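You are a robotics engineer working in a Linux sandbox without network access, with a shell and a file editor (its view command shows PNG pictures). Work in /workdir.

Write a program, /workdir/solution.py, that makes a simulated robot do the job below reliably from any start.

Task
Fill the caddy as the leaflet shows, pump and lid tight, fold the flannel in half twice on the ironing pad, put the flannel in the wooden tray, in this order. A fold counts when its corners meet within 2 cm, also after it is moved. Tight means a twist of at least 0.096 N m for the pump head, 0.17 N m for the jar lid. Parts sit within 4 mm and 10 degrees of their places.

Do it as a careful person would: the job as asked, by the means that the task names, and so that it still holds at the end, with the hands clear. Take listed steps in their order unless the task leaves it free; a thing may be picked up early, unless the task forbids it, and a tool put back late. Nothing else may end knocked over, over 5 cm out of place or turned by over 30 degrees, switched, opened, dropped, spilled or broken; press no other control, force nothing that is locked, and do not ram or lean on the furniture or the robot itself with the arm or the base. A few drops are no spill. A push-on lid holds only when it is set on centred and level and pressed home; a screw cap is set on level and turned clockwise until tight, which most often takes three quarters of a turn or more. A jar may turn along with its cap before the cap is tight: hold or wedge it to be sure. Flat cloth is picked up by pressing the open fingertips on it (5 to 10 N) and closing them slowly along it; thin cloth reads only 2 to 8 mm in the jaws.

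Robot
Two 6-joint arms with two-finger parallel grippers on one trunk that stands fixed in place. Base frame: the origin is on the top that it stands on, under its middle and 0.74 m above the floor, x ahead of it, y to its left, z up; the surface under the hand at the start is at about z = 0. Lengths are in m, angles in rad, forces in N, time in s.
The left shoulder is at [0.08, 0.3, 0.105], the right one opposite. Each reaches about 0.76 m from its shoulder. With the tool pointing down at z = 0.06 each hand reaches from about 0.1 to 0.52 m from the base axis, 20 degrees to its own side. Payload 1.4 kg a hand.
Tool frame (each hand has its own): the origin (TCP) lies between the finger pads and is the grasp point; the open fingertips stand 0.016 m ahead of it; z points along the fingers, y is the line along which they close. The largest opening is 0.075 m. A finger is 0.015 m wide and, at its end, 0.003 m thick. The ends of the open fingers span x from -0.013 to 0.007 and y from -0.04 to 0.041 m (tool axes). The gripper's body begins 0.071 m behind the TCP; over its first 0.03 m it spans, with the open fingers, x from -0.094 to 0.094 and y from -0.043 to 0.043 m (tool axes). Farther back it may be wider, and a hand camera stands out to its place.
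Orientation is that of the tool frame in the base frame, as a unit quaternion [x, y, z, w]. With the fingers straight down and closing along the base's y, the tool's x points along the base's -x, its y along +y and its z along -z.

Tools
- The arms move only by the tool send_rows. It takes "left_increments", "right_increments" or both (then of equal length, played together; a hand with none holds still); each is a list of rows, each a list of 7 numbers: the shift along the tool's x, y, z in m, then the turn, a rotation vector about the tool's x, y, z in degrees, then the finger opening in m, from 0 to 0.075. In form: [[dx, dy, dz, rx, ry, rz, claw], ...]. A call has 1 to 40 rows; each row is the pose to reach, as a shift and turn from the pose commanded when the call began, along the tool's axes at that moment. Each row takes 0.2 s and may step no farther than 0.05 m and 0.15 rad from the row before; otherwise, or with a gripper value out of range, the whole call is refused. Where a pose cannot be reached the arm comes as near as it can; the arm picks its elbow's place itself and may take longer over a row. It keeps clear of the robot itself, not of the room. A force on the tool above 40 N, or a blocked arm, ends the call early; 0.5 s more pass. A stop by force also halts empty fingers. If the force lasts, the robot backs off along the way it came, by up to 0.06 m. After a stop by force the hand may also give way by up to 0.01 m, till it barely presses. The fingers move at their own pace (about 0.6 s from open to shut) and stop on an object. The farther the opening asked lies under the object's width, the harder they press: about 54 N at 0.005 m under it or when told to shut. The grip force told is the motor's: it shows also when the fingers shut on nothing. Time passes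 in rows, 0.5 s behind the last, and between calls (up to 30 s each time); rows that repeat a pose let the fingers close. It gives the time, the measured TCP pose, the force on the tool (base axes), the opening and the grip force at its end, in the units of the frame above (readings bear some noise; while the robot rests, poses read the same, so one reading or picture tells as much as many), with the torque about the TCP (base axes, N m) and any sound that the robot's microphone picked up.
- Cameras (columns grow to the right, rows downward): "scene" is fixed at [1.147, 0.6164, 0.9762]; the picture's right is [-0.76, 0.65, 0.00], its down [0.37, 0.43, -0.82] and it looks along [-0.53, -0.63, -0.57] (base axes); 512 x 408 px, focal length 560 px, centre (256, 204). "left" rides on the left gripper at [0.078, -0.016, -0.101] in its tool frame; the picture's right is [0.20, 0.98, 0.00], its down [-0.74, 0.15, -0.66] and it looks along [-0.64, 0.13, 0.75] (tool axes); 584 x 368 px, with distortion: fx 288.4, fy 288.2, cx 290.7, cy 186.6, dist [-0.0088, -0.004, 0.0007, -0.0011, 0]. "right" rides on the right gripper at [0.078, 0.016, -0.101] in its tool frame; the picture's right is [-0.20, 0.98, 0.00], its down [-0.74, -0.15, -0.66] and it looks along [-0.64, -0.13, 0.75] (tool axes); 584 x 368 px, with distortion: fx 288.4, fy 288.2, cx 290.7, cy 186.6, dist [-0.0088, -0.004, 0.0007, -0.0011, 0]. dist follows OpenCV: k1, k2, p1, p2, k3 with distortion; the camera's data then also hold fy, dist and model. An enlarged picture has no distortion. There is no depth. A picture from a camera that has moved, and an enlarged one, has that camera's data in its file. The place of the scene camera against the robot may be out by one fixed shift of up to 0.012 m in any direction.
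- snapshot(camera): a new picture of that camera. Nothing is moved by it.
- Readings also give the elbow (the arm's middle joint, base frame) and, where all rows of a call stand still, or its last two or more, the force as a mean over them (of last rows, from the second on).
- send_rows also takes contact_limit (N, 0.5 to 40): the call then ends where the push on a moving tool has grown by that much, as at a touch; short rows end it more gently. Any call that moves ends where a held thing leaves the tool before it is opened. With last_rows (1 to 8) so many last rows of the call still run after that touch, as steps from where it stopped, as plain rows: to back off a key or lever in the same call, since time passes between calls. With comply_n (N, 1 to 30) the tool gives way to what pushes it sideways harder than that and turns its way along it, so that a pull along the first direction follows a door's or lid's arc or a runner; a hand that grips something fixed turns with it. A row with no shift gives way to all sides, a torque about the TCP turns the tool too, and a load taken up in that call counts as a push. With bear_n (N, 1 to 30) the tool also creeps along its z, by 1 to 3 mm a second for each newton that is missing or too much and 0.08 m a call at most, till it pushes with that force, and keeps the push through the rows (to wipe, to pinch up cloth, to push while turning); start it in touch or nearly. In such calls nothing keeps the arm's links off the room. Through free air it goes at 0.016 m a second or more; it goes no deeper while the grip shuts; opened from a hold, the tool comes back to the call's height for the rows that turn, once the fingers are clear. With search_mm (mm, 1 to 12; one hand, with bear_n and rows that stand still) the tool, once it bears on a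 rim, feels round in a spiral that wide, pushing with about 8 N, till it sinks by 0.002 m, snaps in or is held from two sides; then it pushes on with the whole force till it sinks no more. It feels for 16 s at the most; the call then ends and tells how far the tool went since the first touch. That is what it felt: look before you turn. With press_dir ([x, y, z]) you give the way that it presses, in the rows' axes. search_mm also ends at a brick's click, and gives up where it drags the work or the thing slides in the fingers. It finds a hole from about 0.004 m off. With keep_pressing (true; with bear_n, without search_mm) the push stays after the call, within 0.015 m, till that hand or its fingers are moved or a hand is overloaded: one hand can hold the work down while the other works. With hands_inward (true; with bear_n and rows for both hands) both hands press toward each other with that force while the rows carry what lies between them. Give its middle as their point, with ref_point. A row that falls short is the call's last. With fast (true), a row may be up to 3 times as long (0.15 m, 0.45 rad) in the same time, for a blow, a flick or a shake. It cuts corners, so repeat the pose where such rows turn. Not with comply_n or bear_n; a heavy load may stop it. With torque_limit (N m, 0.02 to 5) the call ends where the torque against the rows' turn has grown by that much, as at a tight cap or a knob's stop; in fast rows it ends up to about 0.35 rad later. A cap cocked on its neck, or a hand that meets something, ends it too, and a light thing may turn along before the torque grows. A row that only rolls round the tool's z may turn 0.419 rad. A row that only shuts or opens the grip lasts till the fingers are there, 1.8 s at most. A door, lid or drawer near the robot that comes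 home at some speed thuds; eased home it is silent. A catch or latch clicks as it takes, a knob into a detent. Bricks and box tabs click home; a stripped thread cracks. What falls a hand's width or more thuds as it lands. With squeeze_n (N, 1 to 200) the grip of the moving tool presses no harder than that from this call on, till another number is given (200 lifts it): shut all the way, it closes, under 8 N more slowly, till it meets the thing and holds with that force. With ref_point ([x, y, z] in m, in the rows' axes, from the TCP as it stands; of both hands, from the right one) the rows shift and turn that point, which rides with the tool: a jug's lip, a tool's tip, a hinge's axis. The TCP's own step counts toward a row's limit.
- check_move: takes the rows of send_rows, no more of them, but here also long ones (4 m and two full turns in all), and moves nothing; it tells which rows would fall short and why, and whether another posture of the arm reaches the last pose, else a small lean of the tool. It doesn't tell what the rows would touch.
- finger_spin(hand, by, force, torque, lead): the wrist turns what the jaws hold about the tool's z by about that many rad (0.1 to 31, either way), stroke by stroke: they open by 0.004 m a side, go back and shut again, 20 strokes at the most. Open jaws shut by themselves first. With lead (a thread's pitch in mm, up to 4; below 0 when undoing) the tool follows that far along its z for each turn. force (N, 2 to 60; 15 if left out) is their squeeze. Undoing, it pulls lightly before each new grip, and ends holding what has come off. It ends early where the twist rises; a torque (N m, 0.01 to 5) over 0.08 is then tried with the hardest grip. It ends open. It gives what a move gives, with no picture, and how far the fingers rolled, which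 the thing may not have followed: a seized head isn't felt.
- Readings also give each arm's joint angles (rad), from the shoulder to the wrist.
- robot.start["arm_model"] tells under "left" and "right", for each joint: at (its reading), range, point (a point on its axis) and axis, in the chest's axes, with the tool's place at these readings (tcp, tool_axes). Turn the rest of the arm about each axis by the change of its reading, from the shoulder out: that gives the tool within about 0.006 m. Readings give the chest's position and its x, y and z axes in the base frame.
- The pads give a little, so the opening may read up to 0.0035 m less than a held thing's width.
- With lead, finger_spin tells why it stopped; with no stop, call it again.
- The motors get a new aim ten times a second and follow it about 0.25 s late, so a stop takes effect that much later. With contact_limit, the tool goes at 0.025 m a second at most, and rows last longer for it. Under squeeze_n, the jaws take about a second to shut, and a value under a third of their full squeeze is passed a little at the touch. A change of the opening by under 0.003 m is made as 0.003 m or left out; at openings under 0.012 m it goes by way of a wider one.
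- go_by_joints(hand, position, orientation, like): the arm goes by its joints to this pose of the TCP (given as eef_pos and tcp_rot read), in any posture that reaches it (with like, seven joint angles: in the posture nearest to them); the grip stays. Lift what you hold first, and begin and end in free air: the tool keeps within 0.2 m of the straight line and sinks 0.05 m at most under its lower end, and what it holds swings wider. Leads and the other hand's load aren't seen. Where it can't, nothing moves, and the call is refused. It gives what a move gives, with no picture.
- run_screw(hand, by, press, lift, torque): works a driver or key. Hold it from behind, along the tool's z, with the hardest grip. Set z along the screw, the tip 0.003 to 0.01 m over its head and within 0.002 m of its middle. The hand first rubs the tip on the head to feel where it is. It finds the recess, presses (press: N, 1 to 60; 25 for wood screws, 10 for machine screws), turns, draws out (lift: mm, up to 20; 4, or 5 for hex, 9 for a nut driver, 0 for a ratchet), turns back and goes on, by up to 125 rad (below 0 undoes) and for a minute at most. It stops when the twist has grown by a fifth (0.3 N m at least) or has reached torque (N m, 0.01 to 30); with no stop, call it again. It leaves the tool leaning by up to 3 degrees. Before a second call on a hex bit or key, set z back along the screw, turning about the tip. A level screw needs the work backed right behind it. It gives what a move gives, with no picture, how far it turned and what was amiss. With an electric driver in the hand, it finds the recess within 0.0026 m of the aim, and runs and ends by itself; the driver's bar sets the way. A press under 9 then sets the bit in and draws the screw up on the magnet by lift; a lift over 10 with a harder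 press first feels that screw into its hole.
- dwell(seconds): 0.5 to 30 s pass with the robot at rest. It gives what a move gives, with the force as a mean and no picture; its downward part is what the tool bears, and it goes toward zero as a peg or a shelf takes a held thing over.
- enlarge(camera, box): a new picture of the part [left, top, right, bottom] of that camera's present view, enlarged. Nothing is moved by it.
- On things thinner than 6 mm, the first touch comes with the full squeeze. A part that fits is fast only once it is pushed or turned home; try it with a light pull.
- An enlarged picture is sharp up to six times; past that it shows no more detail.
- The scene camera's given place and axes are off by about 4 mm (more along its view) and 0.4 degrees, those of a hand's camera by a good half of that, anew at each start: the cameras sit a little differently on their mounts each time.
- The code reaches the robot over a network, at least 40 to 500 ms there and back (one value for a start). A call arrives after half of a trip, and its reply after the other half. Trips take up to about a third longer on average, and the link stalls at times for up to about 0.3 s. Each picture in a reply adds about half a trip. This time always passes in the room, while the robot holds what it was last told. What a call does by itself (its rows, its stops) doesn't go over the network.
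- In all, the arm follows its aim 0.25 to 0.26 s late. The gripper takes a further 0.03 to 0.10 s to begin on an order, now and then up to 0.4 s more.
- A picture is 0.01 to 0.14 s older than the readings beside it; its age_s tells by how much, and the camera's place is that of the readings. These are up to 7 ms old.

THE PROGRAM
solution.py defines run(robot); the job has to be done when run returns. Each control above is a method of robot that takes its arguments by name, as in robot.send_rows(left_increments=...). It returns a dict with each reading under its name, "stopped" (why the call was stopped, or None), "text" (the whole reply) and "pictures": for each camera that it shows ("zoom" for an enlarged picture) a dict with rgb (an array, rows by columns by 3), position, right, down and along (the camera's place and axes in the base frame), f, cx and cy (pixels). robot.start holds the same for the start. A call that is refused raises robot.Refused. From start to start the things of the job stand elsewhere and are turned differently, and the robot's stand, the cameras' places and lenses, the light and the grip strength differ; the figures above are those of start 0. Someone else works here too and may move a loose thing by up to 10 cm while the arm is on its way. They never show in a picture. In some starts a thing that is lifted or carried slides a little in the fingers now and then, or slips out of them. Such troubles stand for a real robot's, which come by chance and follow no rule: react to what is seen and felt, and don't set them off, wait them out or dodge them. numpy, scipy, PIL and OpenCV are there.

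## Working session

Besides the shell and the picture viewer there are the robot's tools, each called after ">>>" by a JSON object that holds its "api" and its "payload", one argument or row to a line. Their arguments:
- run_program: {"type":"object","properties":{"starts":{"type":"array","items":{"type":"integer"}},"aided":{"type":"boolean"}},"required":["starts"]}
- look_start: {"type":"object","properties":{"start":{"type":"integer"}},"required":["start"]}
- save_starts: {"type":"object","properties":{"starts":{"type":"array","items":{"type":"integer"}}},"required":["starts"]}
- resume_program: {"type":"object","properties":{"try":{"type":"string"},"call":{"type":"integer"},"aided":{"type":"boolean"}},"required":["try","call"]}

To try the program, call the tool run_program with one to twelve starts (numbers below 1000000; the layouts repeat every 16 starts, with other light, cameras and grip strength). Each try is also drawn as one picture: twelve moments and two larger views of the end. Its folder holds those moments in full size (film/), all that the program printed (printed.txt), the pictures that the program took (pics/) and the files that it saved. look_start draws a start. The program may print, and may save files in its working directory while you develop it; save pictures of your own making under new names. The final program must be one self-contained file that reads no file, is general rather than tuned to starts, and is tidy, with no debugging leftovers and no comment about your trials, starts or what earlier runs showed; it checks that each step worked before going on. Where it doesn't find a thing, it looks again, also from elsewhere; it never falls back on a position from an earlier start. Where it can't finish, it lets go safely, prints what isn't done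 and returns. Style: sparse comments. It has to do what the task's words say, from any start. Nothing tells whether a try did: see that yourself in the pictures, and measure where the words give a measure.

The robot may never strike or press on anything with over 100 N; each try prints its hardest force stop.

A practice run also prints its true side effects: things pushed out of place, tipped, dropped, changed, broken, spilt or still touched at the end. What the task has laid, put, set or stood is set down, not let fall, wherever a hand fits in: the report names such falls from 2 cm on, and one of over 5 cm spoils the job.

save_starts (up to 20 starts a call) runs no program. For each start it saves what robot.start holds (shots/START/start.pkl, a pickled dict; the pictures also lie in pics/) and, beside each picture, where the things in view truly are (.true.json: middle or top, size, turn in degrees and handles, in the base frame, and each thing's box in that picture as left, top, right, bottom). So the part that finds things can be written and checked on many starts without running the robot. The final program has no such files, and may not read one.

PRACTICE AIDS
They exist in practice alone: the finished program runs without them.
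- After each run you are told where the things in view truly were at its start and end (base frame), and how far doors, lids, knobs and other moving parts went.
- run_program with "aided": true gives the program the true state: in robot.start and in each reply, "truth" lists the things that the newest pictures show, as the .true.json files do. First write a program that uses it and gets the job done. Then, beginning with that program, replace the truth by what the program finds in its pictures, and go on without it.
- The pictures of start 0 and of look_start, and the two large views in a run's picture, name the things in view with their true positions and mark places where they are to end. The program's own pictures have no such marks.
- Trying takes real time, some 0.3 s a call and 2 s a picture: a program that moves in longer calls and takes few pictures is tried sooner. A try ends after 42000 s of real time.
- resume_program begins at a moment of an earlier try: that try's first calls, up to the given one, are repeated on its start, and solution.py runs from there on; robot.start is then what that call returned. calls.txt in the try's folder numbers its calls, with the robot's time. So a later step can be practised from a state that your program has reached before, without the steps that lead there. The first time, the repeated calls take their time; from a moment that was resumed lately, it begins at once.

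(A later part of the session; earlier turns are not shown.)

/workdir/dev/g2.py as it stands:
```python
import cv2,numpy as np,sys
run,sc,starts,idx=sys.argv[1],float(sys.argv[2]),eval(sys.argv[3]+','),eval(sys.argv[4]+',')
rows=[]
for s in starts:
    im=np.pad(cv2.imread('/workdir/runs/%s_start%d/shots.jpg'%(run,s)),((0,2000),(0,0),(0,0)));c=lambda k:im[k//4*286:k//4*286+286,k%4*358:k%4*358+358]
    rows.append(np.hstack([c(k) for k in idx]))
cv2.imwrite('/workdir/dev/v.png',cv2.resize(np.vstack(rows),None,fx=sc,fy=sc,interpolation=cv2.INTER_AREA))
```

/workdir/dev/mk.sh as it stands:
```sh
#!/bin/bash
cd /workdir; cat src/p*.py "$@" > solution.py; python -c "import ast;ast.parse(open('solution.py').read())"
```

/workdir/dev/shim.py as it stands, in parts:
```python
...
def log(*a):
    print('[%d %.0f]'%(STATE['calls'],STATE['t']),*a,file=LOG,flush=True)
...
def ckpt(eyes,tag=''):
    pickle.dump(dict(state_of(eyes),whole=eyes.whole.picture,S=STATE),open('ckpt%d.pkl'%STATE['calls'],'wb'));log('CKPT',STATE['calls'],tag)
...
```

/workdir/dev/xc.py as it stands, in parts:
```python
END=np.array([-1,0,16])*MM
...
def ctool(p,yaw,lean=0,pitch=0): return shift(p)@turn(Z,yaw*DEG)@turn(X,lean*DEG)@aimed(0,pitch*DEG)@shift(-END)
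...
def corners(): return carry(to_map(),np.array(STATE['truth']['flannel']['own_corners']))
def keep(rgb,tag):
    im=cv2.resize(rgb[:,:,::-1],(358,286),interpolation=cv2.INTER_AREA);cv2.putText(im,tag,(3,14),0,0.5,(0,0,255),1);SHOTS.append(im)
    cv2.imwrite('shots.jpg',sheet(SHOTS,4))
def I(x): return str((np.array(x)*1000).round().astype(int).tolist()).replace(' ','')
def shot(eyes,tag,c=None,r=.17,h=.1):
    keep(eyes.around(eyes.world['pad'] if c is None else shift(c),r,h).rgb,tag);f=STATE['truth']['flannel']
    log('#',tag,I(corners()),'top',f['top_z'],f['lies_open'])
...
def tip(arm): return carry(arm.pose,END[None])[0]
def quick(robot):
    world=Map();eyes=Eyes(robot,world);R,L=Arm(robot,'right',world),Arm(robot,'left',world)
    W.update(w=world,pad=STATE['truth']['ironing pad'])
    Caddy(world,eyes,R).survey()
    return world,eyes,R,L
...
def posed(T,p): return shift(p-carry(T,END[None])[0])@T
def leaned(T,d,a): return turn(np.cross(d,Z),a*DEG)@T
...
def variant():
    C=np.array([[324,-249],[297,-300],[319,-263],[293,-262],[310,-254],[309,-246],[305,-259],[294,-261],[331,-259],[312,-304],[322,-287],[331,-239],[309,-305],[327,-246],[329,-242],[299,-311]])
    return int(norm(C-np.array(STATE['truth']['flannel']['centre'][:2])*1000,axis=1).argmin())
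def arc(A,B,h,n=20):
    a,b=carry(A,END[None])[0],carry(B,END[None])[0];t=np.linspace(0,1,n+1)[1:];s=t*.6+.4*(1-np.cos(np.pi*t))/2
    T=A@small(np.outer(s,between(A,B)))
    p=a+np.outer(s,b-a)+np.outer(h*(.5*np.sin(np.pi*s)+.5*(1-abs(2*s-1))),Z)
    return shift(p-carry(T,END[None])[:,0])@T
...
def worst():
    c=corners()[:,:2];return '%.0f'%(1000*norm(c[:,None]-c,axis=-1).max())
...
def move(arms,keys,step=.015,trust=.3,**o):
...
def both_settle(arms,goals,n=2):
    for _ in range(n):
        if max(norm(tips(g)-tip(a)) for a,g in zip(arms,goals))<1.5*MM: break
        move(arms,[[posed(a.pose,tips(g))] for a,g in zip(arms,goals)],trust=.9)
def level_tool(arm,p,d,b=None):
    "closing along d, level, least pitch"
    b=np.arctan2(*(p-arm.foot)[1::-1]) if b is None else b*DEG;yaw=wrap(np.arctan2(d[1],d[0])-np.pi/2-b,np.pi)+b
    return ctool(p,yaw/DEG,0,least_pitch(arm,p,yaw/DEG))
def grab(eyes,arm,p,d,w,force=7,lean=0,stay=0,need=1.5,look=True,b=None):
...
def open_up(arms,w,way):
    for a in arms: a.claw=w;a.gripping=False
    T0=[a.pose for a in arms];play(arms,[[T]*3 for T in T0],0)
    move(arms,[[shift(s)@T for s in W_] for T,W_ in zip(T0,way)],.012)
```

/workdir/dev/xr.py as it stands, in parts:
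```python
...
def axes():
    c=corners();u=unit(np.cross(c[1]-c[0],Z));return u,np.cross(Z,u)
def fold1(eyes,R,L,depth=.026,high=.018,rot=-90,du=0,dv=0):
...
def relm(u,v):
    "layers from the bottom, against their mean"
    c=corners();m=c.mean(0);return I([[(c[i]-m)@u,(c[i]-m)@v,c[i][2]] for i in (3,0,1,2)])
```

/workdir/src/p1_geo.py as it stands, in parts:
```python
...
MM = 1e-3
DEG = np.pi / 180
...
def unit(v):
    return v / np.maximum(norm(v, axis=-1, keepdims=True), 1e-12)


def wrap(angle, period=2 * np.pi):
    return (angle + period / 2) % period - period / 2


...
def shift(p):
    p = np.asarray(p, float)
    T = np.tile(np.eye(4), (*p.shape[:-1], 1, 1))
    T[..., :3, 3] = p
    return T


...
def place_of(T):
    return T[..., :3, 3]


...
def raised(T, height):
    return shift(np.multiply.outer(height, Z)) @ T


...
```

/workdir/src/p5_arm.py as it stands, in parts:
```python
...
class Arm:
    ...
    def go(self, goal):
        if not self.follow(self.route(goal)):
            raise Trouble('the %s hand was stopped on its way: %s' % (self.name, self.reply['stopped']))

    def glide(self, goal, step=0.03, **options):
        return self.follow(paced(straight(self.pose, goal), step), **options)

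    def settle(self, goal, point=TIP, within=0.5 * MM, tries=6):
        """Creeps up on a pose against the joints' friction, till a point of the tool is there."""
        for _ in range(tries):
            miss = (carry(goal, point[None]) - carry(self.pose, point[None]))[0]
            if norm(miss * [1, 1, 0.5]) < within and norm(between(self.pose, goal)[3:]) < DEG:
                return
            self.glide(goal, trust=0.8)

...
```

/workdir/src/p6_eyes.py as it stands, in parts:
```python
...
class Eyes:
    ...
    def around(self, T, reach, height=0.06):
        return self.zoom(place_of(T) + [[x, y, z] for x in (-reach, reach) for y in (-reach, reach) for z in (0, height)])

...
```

View /workdir/dev/v.png

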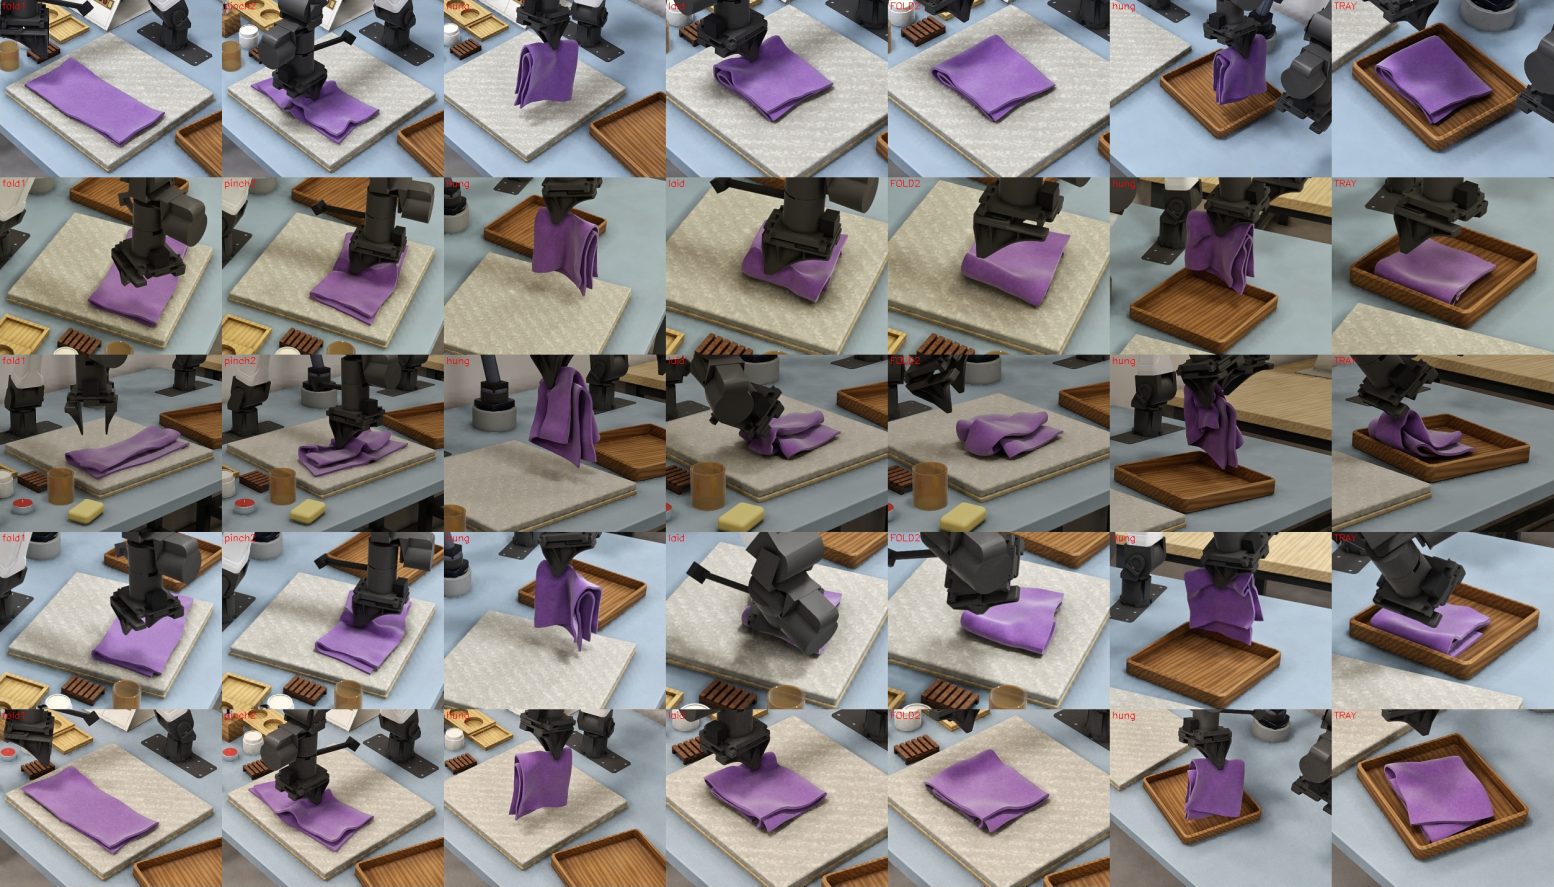

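```bash
cd /workdir; python dev/g2.py 023 1.0 4,7,6 0,1,2; cat dev/x6.py; grep -E "@|#" runs/023_start4/log.txt | head -20 | cut -c1-220;  grep -E "@|#" runs/023_start7/log.txt | head -14 | cut -c1-220
```

```text
def rel1(u,v):
    c=corners();return I([[(c[i]-c[j])@u,(c[i]-c[j])@v,(c[i]-c[j])[2]] for i,j in((3,0),(2,1))])
def rel2(u,v):
    c=corners();return I([[(c[i]-c[0])@u,(c[i]-c[0])@v,(c[i]-c[0])[2]] for i in (3,2,1)])
def fold1(eyes,R,L,depth,high,rot=-90):
    c=corners();c[:,2]=.025
    u=unit(c[0]-c[3]+c[1]-c[2]);v=np.cross(Z,u);A=(R,L);S=(1,-1)
    for a,s,i in zip(A,S,(3,2)):
        c=corners();c[:,2]=.025;d=unit(u+s*v)
        grab(eyes,a,c[i]+depth*d,unit(u-s*v),2*depth+.014,6)
    shot(eyes,'pinched');c=corners();c[:,2]=.025+high
    u=unit(np.cross(c[1]-c[0],Z));v=np.cross(Z,u)
    h=[.282-(c[j]-tip(a))@u for a,j in zip(A,(0,1))];gap=(.282-(tip(L)-tip(R))@v)/2;log('@ held',I(h),I(gap))
    move(A,[[shift(.012*u+.02*Z+s*.003*v)@a.pose] for a,s in zip(A,S)],.012)
    for a in A: a.command=a.reading
    keys=[];goals=[]
    for a,s,j,hh in zip(A,S,(0,1),h):
        q=c[j]-(hh+(.030 if s>0 else .020)+.5*(high-.011))*u+(s*(gap+.010)-.009)*v;p=tip(a);T=a.pose;k=[]
        base=ctool(p,np.degrees(np.arctan2(-T[0,1],T[1,1])))
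        for t,z,sl in ((.15,.045,.003),(.35,.085,.006),(.55,.09,.008),(.75,.058,.007),(.92,.018,.003),(1,0,0)):
            e=p+t*(q-p)+s*sl*v;e[2]=max(q[2],.036+z);k.append(posed(turn(Z,s*rot*DEG*min(t/.9,1))@base,e))
        keys.append(k);goals.append(k[-1])
    move(A,keys,.018);both_settle(A,goals)
    log('@ tips',I([tip(a)-tips(g) for a,g in zip(A,goals)]));shot(eyes,'laid1')
    open_up(A,.045,[[.02*Z+.008*(u-s*v),.06*Z+.008*(u-s*v)] for s in S]);L.go(ctool([.25,.3,.12],0));shot(eyes,'fold1');ckpt(eyes)
    log('@ FOLD1',rel1(u,v))
def axes():
    c=corners();u=unit(np.cross(c[1]-c[0],Z));return u,np.cross(Z,u)
def fold2_edge(eyes,R,off=.055,w=.07,lean=20):
    c=corners();c[:,2]=.031;u,v=axes();a=c[1]
    grab(eyes,R,a-off*u-(w/2-.005)*v,-v,w,9,4,stay=1);shot(eyes,'pinch2 edge')
    c=corners();c[:,2]=.046;b=c[0]
    held=.282-(tip(R)-b)@v;log('@ EDGE held',I([held,(tip(R)-a)@u]));q=b-off*u+(held+.005)*v
    move((R,),[[shift(-.02*v+.025*Z)@R.pose]],.012);R.command=R.reading
    B=posed(leaned(level_tool(R,q,v),-v,lean),q)
    move((R,),[arc(R.pose,B,.07,6)]);both_settle((R,),[B]);log('@ tip',I(tip(R)-q),I(R.width));shot(eyes,'laid2')
    open_up((R,),.03,[[.025*Z-.02*v,.05*Z-.05*v,.08*Z-.05*v]]);shot(eyes,'fold2');log('@ FOLD2',rel2(u,v),worst());ckpt(eyes)
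    return u,v
def fold2_cross(eyes,R,apex,depth=.026,rot=55):
    c=corners();c[:,2]=.031;u,v=axes();d=-unit(u+v);a=(c[1]+c[2])/2
    grab(eyes,R,a+depth*d,unit(u-v),.07,7);shot(eyes,'pinch2 cross')
    c=corners();c[:,2]=.046;b=c[0];p=tip(R)
    held=.282-(p-b)@v;log('@ CROSS held',I([held,(p-b)@u]));q=b-.035*u+(held+.02)*v
    move((R,),[[shift(-.02*v+.025*Z)@R.pose]],.012);R.command=R.reading
    T=R.pose;B=posed(turn(Z,rot*DEG)@ctool(p,np.degrees(np.arctan2(-T[0,1],T[1,1]))),q)
    move((R,),[arc(R.pose,B,apex,6)]);both_settle((R,),[B]);log('@ tip',I(tip(R)-q),I(R.width));shot(eyes,'laid2')
    open_up((R,),.045,[[.02*Z+.008*(u-v),.07*Z+.012*(u-v)]]);shot(eyes,'fold2');log('@ FOLD2',rel2(u,v),worst());ckpt(eyes)
    return u,v
def regrip(eyes,R,u,v,z,depth=.026):
    c=corners();d=unit(v-u);e=unit(u+v);top=(c[1]+c[2])/2;low=(c[0]+c[3])/2
    p=top+depth*d;p[2]=z;T=level_tool(R,p,e);R.claw=.075;R.gripping=False
    R.go(raised(T,.05));eyes.look([eyes.hand(R),eyes.around(eyes.world['pad'],.19)])
    R.glide(raised(T,.004),8*MM);R.settle(T,END,.6*MM,3);a=tip(R);hshot(eyes,R,'hover')
    R.claw=0;R.gripping=True;R.send([[0]*6+[x] for x in (.06,.045,.03,.015,0,0,0)],squeeze_n=40)
    shot(eyes,'regrip');k=corners();B=np.array([u,v,Z])
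    log('@ REGRIP z',I([z,a[2],tip(R)[2]]),'w %.1f'%(R.width*1000),'low moved',I([B@(k[i]-c[i]) for i in (0,3)]))
    q=low+depth*d;q[2]=z+.004;G=posed(R.pose,q)
    move((R,),[[raised(R.pose,.012),raised(G,.008),G]],.008);both_settle((R,),[G])
    open_up((R,),.055,[[.03*Z,.07*Z]]);shot(eyes,'relaid');log('@ RELAID',rel2(u,v),worst());ckpt(eyes)
def jog(eyes,R,u,v,depth=.028):
    c=corners();d=unit(v-u);e=unit(u+v);p=c.mean(0)+depth*d;p[2]=.038
    grab(eyes,R,p,e,.075,8);shot(eyes,'pinch3');log('@ pinched',rel2(u,v))
    T=R.pose;p=tip(R)*[1,1,0];move((R,),[[shift(.03*Z+.005*d)@T]],.012);R.command=R.reading;q=p+.02*d
    move((R,),[[posed(T,p+.05*d+.12*Z),posed(T,q+.085*d+.175*Z)]],.02);shot(eyes,'hung')
    move((R,),[[posed(T,q+.06*d+.12*Z),posed(T,q+.025*d+.07*Z),posed(T,q+.04*Z)]],.012)
    open_up((R,),.06,[[.03*Z,.07*Z]]);shot(eyes,'jogged');log('@ JOGGED',rel2(u,v),worst());ckpt(eyes)
def experiment(robot):
    world,eyes,R,L=quick(robot);V=variant()
    fold1(eyes,R,L,(.026,.020)[V%2],(.011,.022)[V//2%2])
    u,v=fold2_edge(eyes,R) if V%3==0 else fold2_cross(eyes,R,(.06,.10)[V%3-1])
    regrip(eyes,R,u,v,(.032,.035)[V//6]);jog(eyes,R,u,v)
[5 12] look#1 cpu 2.3 MOVED ['dish'] cad9 bot7 lid9 dis7 res10 hol8 tea8 jar7 soa7 blo9 sha8 pum8 pad10 lea10 || cad10 lid9 dis3 res10 hol7 tea3 jar5 soa6 blo10 sha6 pad6 lea8 fin10 ERR bottle[ 2 -3  0] jar[ 6 -4  0] hol
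[6 12] look#2 cpu 0.9  cad9 bot7 lid9 dis7 res10 hol8 tea8 jar7 soa7 blo9 sha8 pum8 pad9 lea10 || cad10 lid9 dis3 res10 hol7 tea3 jar6 soa7 blo10 sha6 pad6 lea8 fin10 || cad8 bot8 lid8 dis6 res7 hol9 tea9 jar9 soa10 blo8
[10 23] look#3 cpu 0.3  cad9 res8 jar10 soa6 sha6 pad4 tra6 fin10 || cad10 res10 hol8 tea8 jar8 soa7 sha8 pad10 tra8 ERR bottle[ 2 -3  0] jar[ 6 -4  0] holder[ 5 -4 -1] shade[ 4 -2  0] dish[-340   -7    0] rest[ 5 -3  0]
[15 41] @ right at [-1,0,1] drift [-12,8,-1] w 4.5
[18 46] look#4 cpu 0.3  cad9 soa8 sha9 pad5 tra7 fin10 || cad10 res10 hol8 tea8 jar8 soa7 sha8 pad10 tra8 ERR bottle[ 2 -3  0] jar[ 6 -4  0] holder[ 5 -4 -1] shade[ 3 -2  0] dish[-340   -7    0] rest[ 5 -2  0] soap[ 5 -3
[23 59] @ left at [0,-1,2] drift [4,-12,-1] w 4.8
[24 59] # pinched [[446,-404,26],[442,-123,27],[186,-148,33],[191,-394,33]] top 0.049 0.84
[24 59] @ held [29,45] 38 [4,5]
[28 68] @ tips [[0,3,1],[0,-4,1]]
[29 68] # laid1 [[447,-404,26],[443,-123,27],[367,-208,56],[377,-351,57]] top 0.061 0.43
[33 77] # fold1 [[447,-404,26],[444,-123,28],[367,-135,40],[390,-398,34]] top 0.048 0.44
[33 77] @ FOLD1 [[-57,7,8],[-77,-11,12]]
[36 81] look#5 cpu 0.2  res10 tea3 soa10 sha5 pad7 fin10 || cad10 res10 hol8 tea8 jar8 soa7 sha8 pad9 tra8 ERR bottle[ 2 -3  0] jar[ 6 -4  0] holder[ 5 -4 -1] shade[ 4 -2  0] dish[-340   -7    0] rest[ 5 -3  0] soap[ 5 -
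[42 94] @ right at [1,0,-3] drift [2,0,-1] w 10.5
[43 94] # pinch2 [[434,-402,25],[439,-128,27],[354,-160,38],[367,-368,41]] top 0.063 0.39
[43 94] @ ends [-138,136,104,-103]
[46 99] # hung [[434,-192,55],[461,-176,69],[369,-127,95],[361,-212,97]] top 0.223 0.13
[46 99] @ hung [[-45,-35,97],[28,-15,55],[54,0,69],[-37,51,95]]
[48 104] # laid [[407,-215,25],[418,-184,32],[337,-217,52],[363,-317,23]] top 0.073 0.24
[48 104] @ laid [[-19,-84,23],[26,18,25],[37,49,32],[-44,16,52]] z axis [0.   0.66]
[5 12] look#1 cpu 0.4  cad9 bot7 lid9 dis8 res10 hol8 tea7 jar7 soa9 blo9 sha6 pum7 pad10 lea10 || cad9 lid9 dis7 res10 hol8 tea5 jar6 soa5 sha6 pad10 lea9 fin9 ERR bottle[-8 -4  0] jar[-7 -3  0] holder[-8 -3 -1] tealigh
[6 12] look#2 cpu 0.6  cad9 bot7 lid9 dis8 res10 hol8 tea7 jar7 soa9 blo9 sha7 pum7 pad10 lea10 || cad9 lid9 dis7 res10 hol7 tea5 jar6 soa5 sha6 pad10 lea8 fin9 || cad9 bot6 lid9 dis7 res9 hol7 tea8 jar7 soa9 blo9 sha6 p
[10 20] look#3 cpu 0.3  cad9 res10 jar7 soa1 sha4 pad9 fin10 || cad10 res10 tea10 jar7 blo10 sha8 pad10 tra9 lea10 ERR bottle[-8 -4  0] jar[-7 -3  0] holder[-7 -4 -1] tealight[-9 -2  0] shade[-8 -2 -1] dish[-7 -3  0] res
[14 34] @ right at [0,0,2] drift [-11,7,0] w 4.1
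[17 39] look#4 cpu 2.9 MOVED ['soap'] cad1 soa10 sha2 pad7 tra4 fin10 || cad10 res10 tea9 jar7 blo10 sha8 pad10 tra8 lea10 ERR bottle[-10  -6   0] jar[-9 -5  0] holder[-9 -5 -1] tealight[-11  -4   0] shade[-10  -4  -1] d
[22 53] @ left at [1,-1,5] drift [0,-9,0] w 4.8
[23 53] # pinched [[417,-406,26],[395,-125,27],[137,-156,38],[146,-401,30]] top 0.047 0.85
[23 53] @ held [29,43] 34 [4,5]
[27 61] @ tips [[-1,4,3],[2,-7,9]]
[28 61] # laid1 [[417,-406,26],[395,-125,27],[316,-204,64],[345,-351,55]] top 0.064 0.43
[32 69] # fold1 [[417,-389,26],[396,-109,28],[309,-119,42],[369,-382,48]] top 0.052 0.46
[32 69] @ FOLD1 [[-47,11,22],[-88,-3,14]]
[35 72] look#5 cpu 1.8 MOVED ['soap'] res8 soa4 sha6 pad8 fin10 || cad10 res10 tea10 jar7 blo10 sha8 pad10 tra8 lea10 ERR bottle[-10  -7   0] jar[-8 -6  0] holder[-9 -6 -1] tealight[-10  -5   0] shade[-10  -5  -1] dish[-
[40 84] @ right at [0,0,-2] drift [0,-1,1] w 13.7
```

View /workdir/dev/v.png

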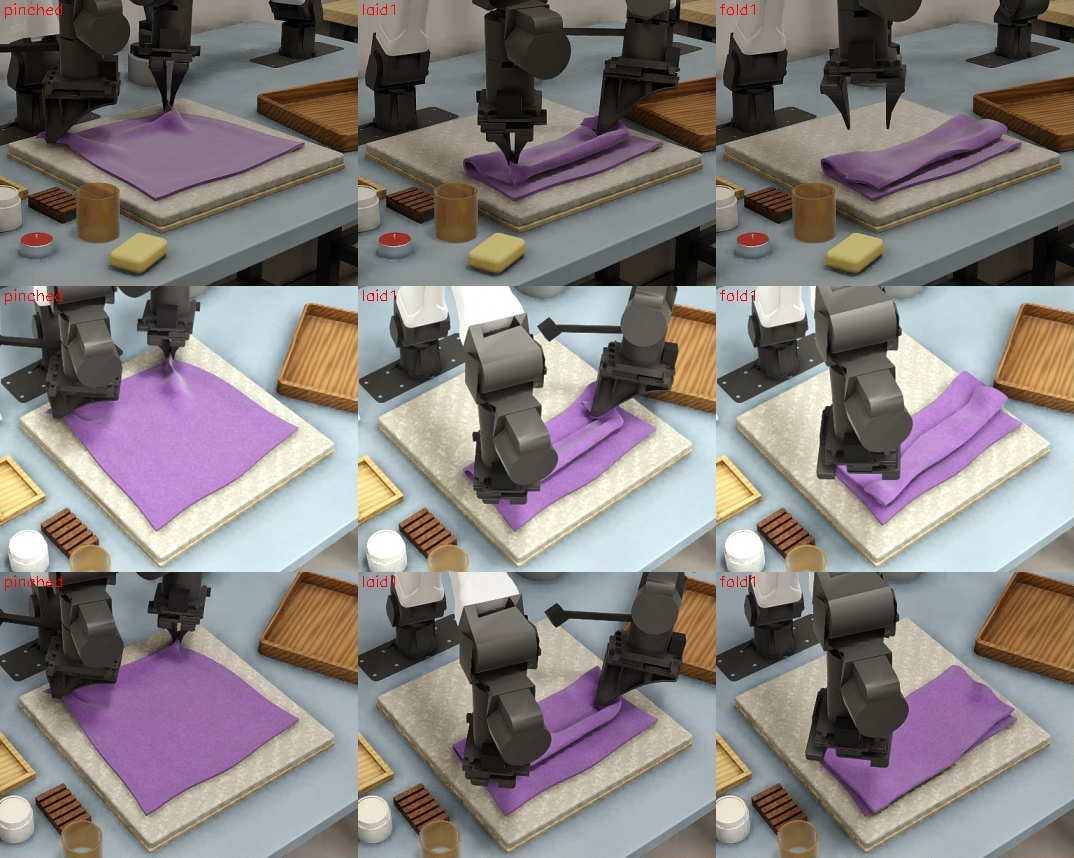

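```bash
cd /workdir; cat > dev/x9.py <<'EOF'
def push(eyes,R,p,d,length,z=.024,tag='',rel=None):
    p=p*[1,1,0]+z*Z;T=level_tool(R,p,d);R.claw=0;R.gripping=False
    R.go(raised(T,.07-z)) if norm(tip(R)-p)>.3 else move((R,),[[raised(R.pose,max(.075-tip(R)[2],.001)),raised(T,.075-z)]],.03)
    R.glide(raised(T,.003),.012);R.settle(T,END,MM,2);a=tip(R);c=corners()
    G=posed(T,p+length*d);move((R,),[[G]],.005);b=tip(R);F=R.reply['right_wrist_force']
    keep(eyes.around(shift(p+length*d*1.0),.09,.03).rgb,tag+' in');k=corners()
    move((R,),[[shift(-.012*d+.004*Z)@R.pose,shift(-.015*d+.05*Z)@R.pose]],.015);eyes.around(eyes.world['pad'],.19)
    u,v=axes0;B=np.array([u,v]);log('@ PUSH',tag,'z',I([a[2],b[2]]),'c0 moved',I(B@(corners()[0]-c[0])),'->',rel(u,v))
def edge_at(c,i,j,s):
    return c[i]+s*unit((c[j]-c[i])*[1,1,0])
def fold2_edge(eyes,R,over,off=.055,w=.07,lean=20):
    c=corners();c[:,2]=.031;u,v=axes();a=c[1]
    grab(eyes,R,a-off*u-(w/2-.005)*v,-v,w,9,4,stay=1)
    move((R,),[[shift(.01*Z)@R.pose,shift(.06*v+.02*Z)@R.pose]],.012);R.command=R.reading;shot(eyes,'pinch2 edge')
    c=corners();c[:,2]=.046;b=c[0]
    held=.282-(tip(R)-b)@v;log('@ EDGE held',I([held,(tip(R)-a)@u]));q=b-off*u+(held+.005-over)*v
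    move((R,),[[shift(-.02*v+.015*Z)@R.pose]],.012)
    B=posed(leaned(level_tool(R,q,v),-v,lean),q)
    move((R,),[arc(R.pose,B,.07,6)]);both_settle((R,),[B])
    open_up((R,),.03,[[.025*Z-.02*v,.05*Z-.05*v,.08*Z-.05*v]])
def fold2_mid(eyes,R,over,off=.07):
    u,v=axes();c=corners();m=c.mean(0)-off*u+(over/2-.010)*v;m[2]=.031
    grab(eyes,R,m,v,.07,8);shot(eyes,'pinch2 mid')
    move((R,),[[raised(R.pose,.03)]],.012);R.command=R.reading
    d=-v;q=place_of(eyes.world['pad'])*[1,1,0]+.02*u-.08*d;yaw=wrap(np.arctan2(d[1],d[0])-np.pi/2,np.pi)/DEG;K=[]
    for s,z,a in ((.2,.15,20),(.18,.11,20),(.07,.075,20),(.025,.045,15),(0,.018,10)):
        p=q+s*d+(.022+z)*Z;K.append(posed(leaned(ctool(p,yaw),d,a),p))
    move((R,),[[posed(R.pose,tip(R)*[1,1,0]+.17*Z),K[0]]],.025);move((R,),[K[1:]],.015)
    open_up((R,),.04,[[.015*Z-.015*d,.07*Z-.04*d]])
def experiment(robot):
    global axes0
    world,eyes,R,L=quick(robot);V=variant()
    fold1(eyes,R,L,du=.016,dv=(0,.01,-.012)[V%3]);axes0=u,v=axes()
    for rep in range(2):
      for i,j,o in ((3,0,1),(2,1,0)):
        c=corners()
        if (c[i]-c[j])@u<-.025: push(eyes,R,edge_at(c,j,o,.05)-.115*u,u,.12,.039,'brush',rel1)
    for i,j,o in ((3,0,1),(2,1,0)):
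        c=corners();e=max((c[i]-c[j])@u,(c[5-i]-c[o])@u,0)
        push(eyes,R,edge_at(c,j,o,.04)+(e+.014)*u,-u,e+.014,.024,'far%d'%j,rel1)
    c=corners();e=(c[3]-c[0]+c[2]-c[1])@v/2;s=np.sign(e)
    push(eyes,R,c[1 if s>0 else 0]-.03*u+s*(abs(e)+.015)*v,-s*v,abs(e)+.015,.024,'side',rel1)
    shot(eyes,'jogged');ckpt(eyes)
    (fold2_edge if V%2 else fold2_mid)(eyes,R,.022);shot(eyes,'fold2');log('@ FOLD2',V%2,relm(u,v),worst());ckpt(eyes)
    for off in (.03,.09):
        c=corners();p=c.mean(0);e=(c@v).max()-(c@v).min();p=p+((c@v).min()-p@v)*v
        push(eyes,R,p-off*u-.015*v,v,e+.015,.024,'end',relm)
    c=corners();e=(c@u).max()-(c@u).min();p=c.mean(0);p=p+((c@u).max()-p@u)*u
    push(eyes,R,p+.03*v+.015*u,-u,e+.015,.024,'open',relm);shot(eyes,'end');log('@ END',worst());ckpt(eyes)
EOF
dev/mk.sh dev/devutil.py dev/shim.py dev/xc.py dev/xr.py dev/x9.py
```

```text
(no output)
```

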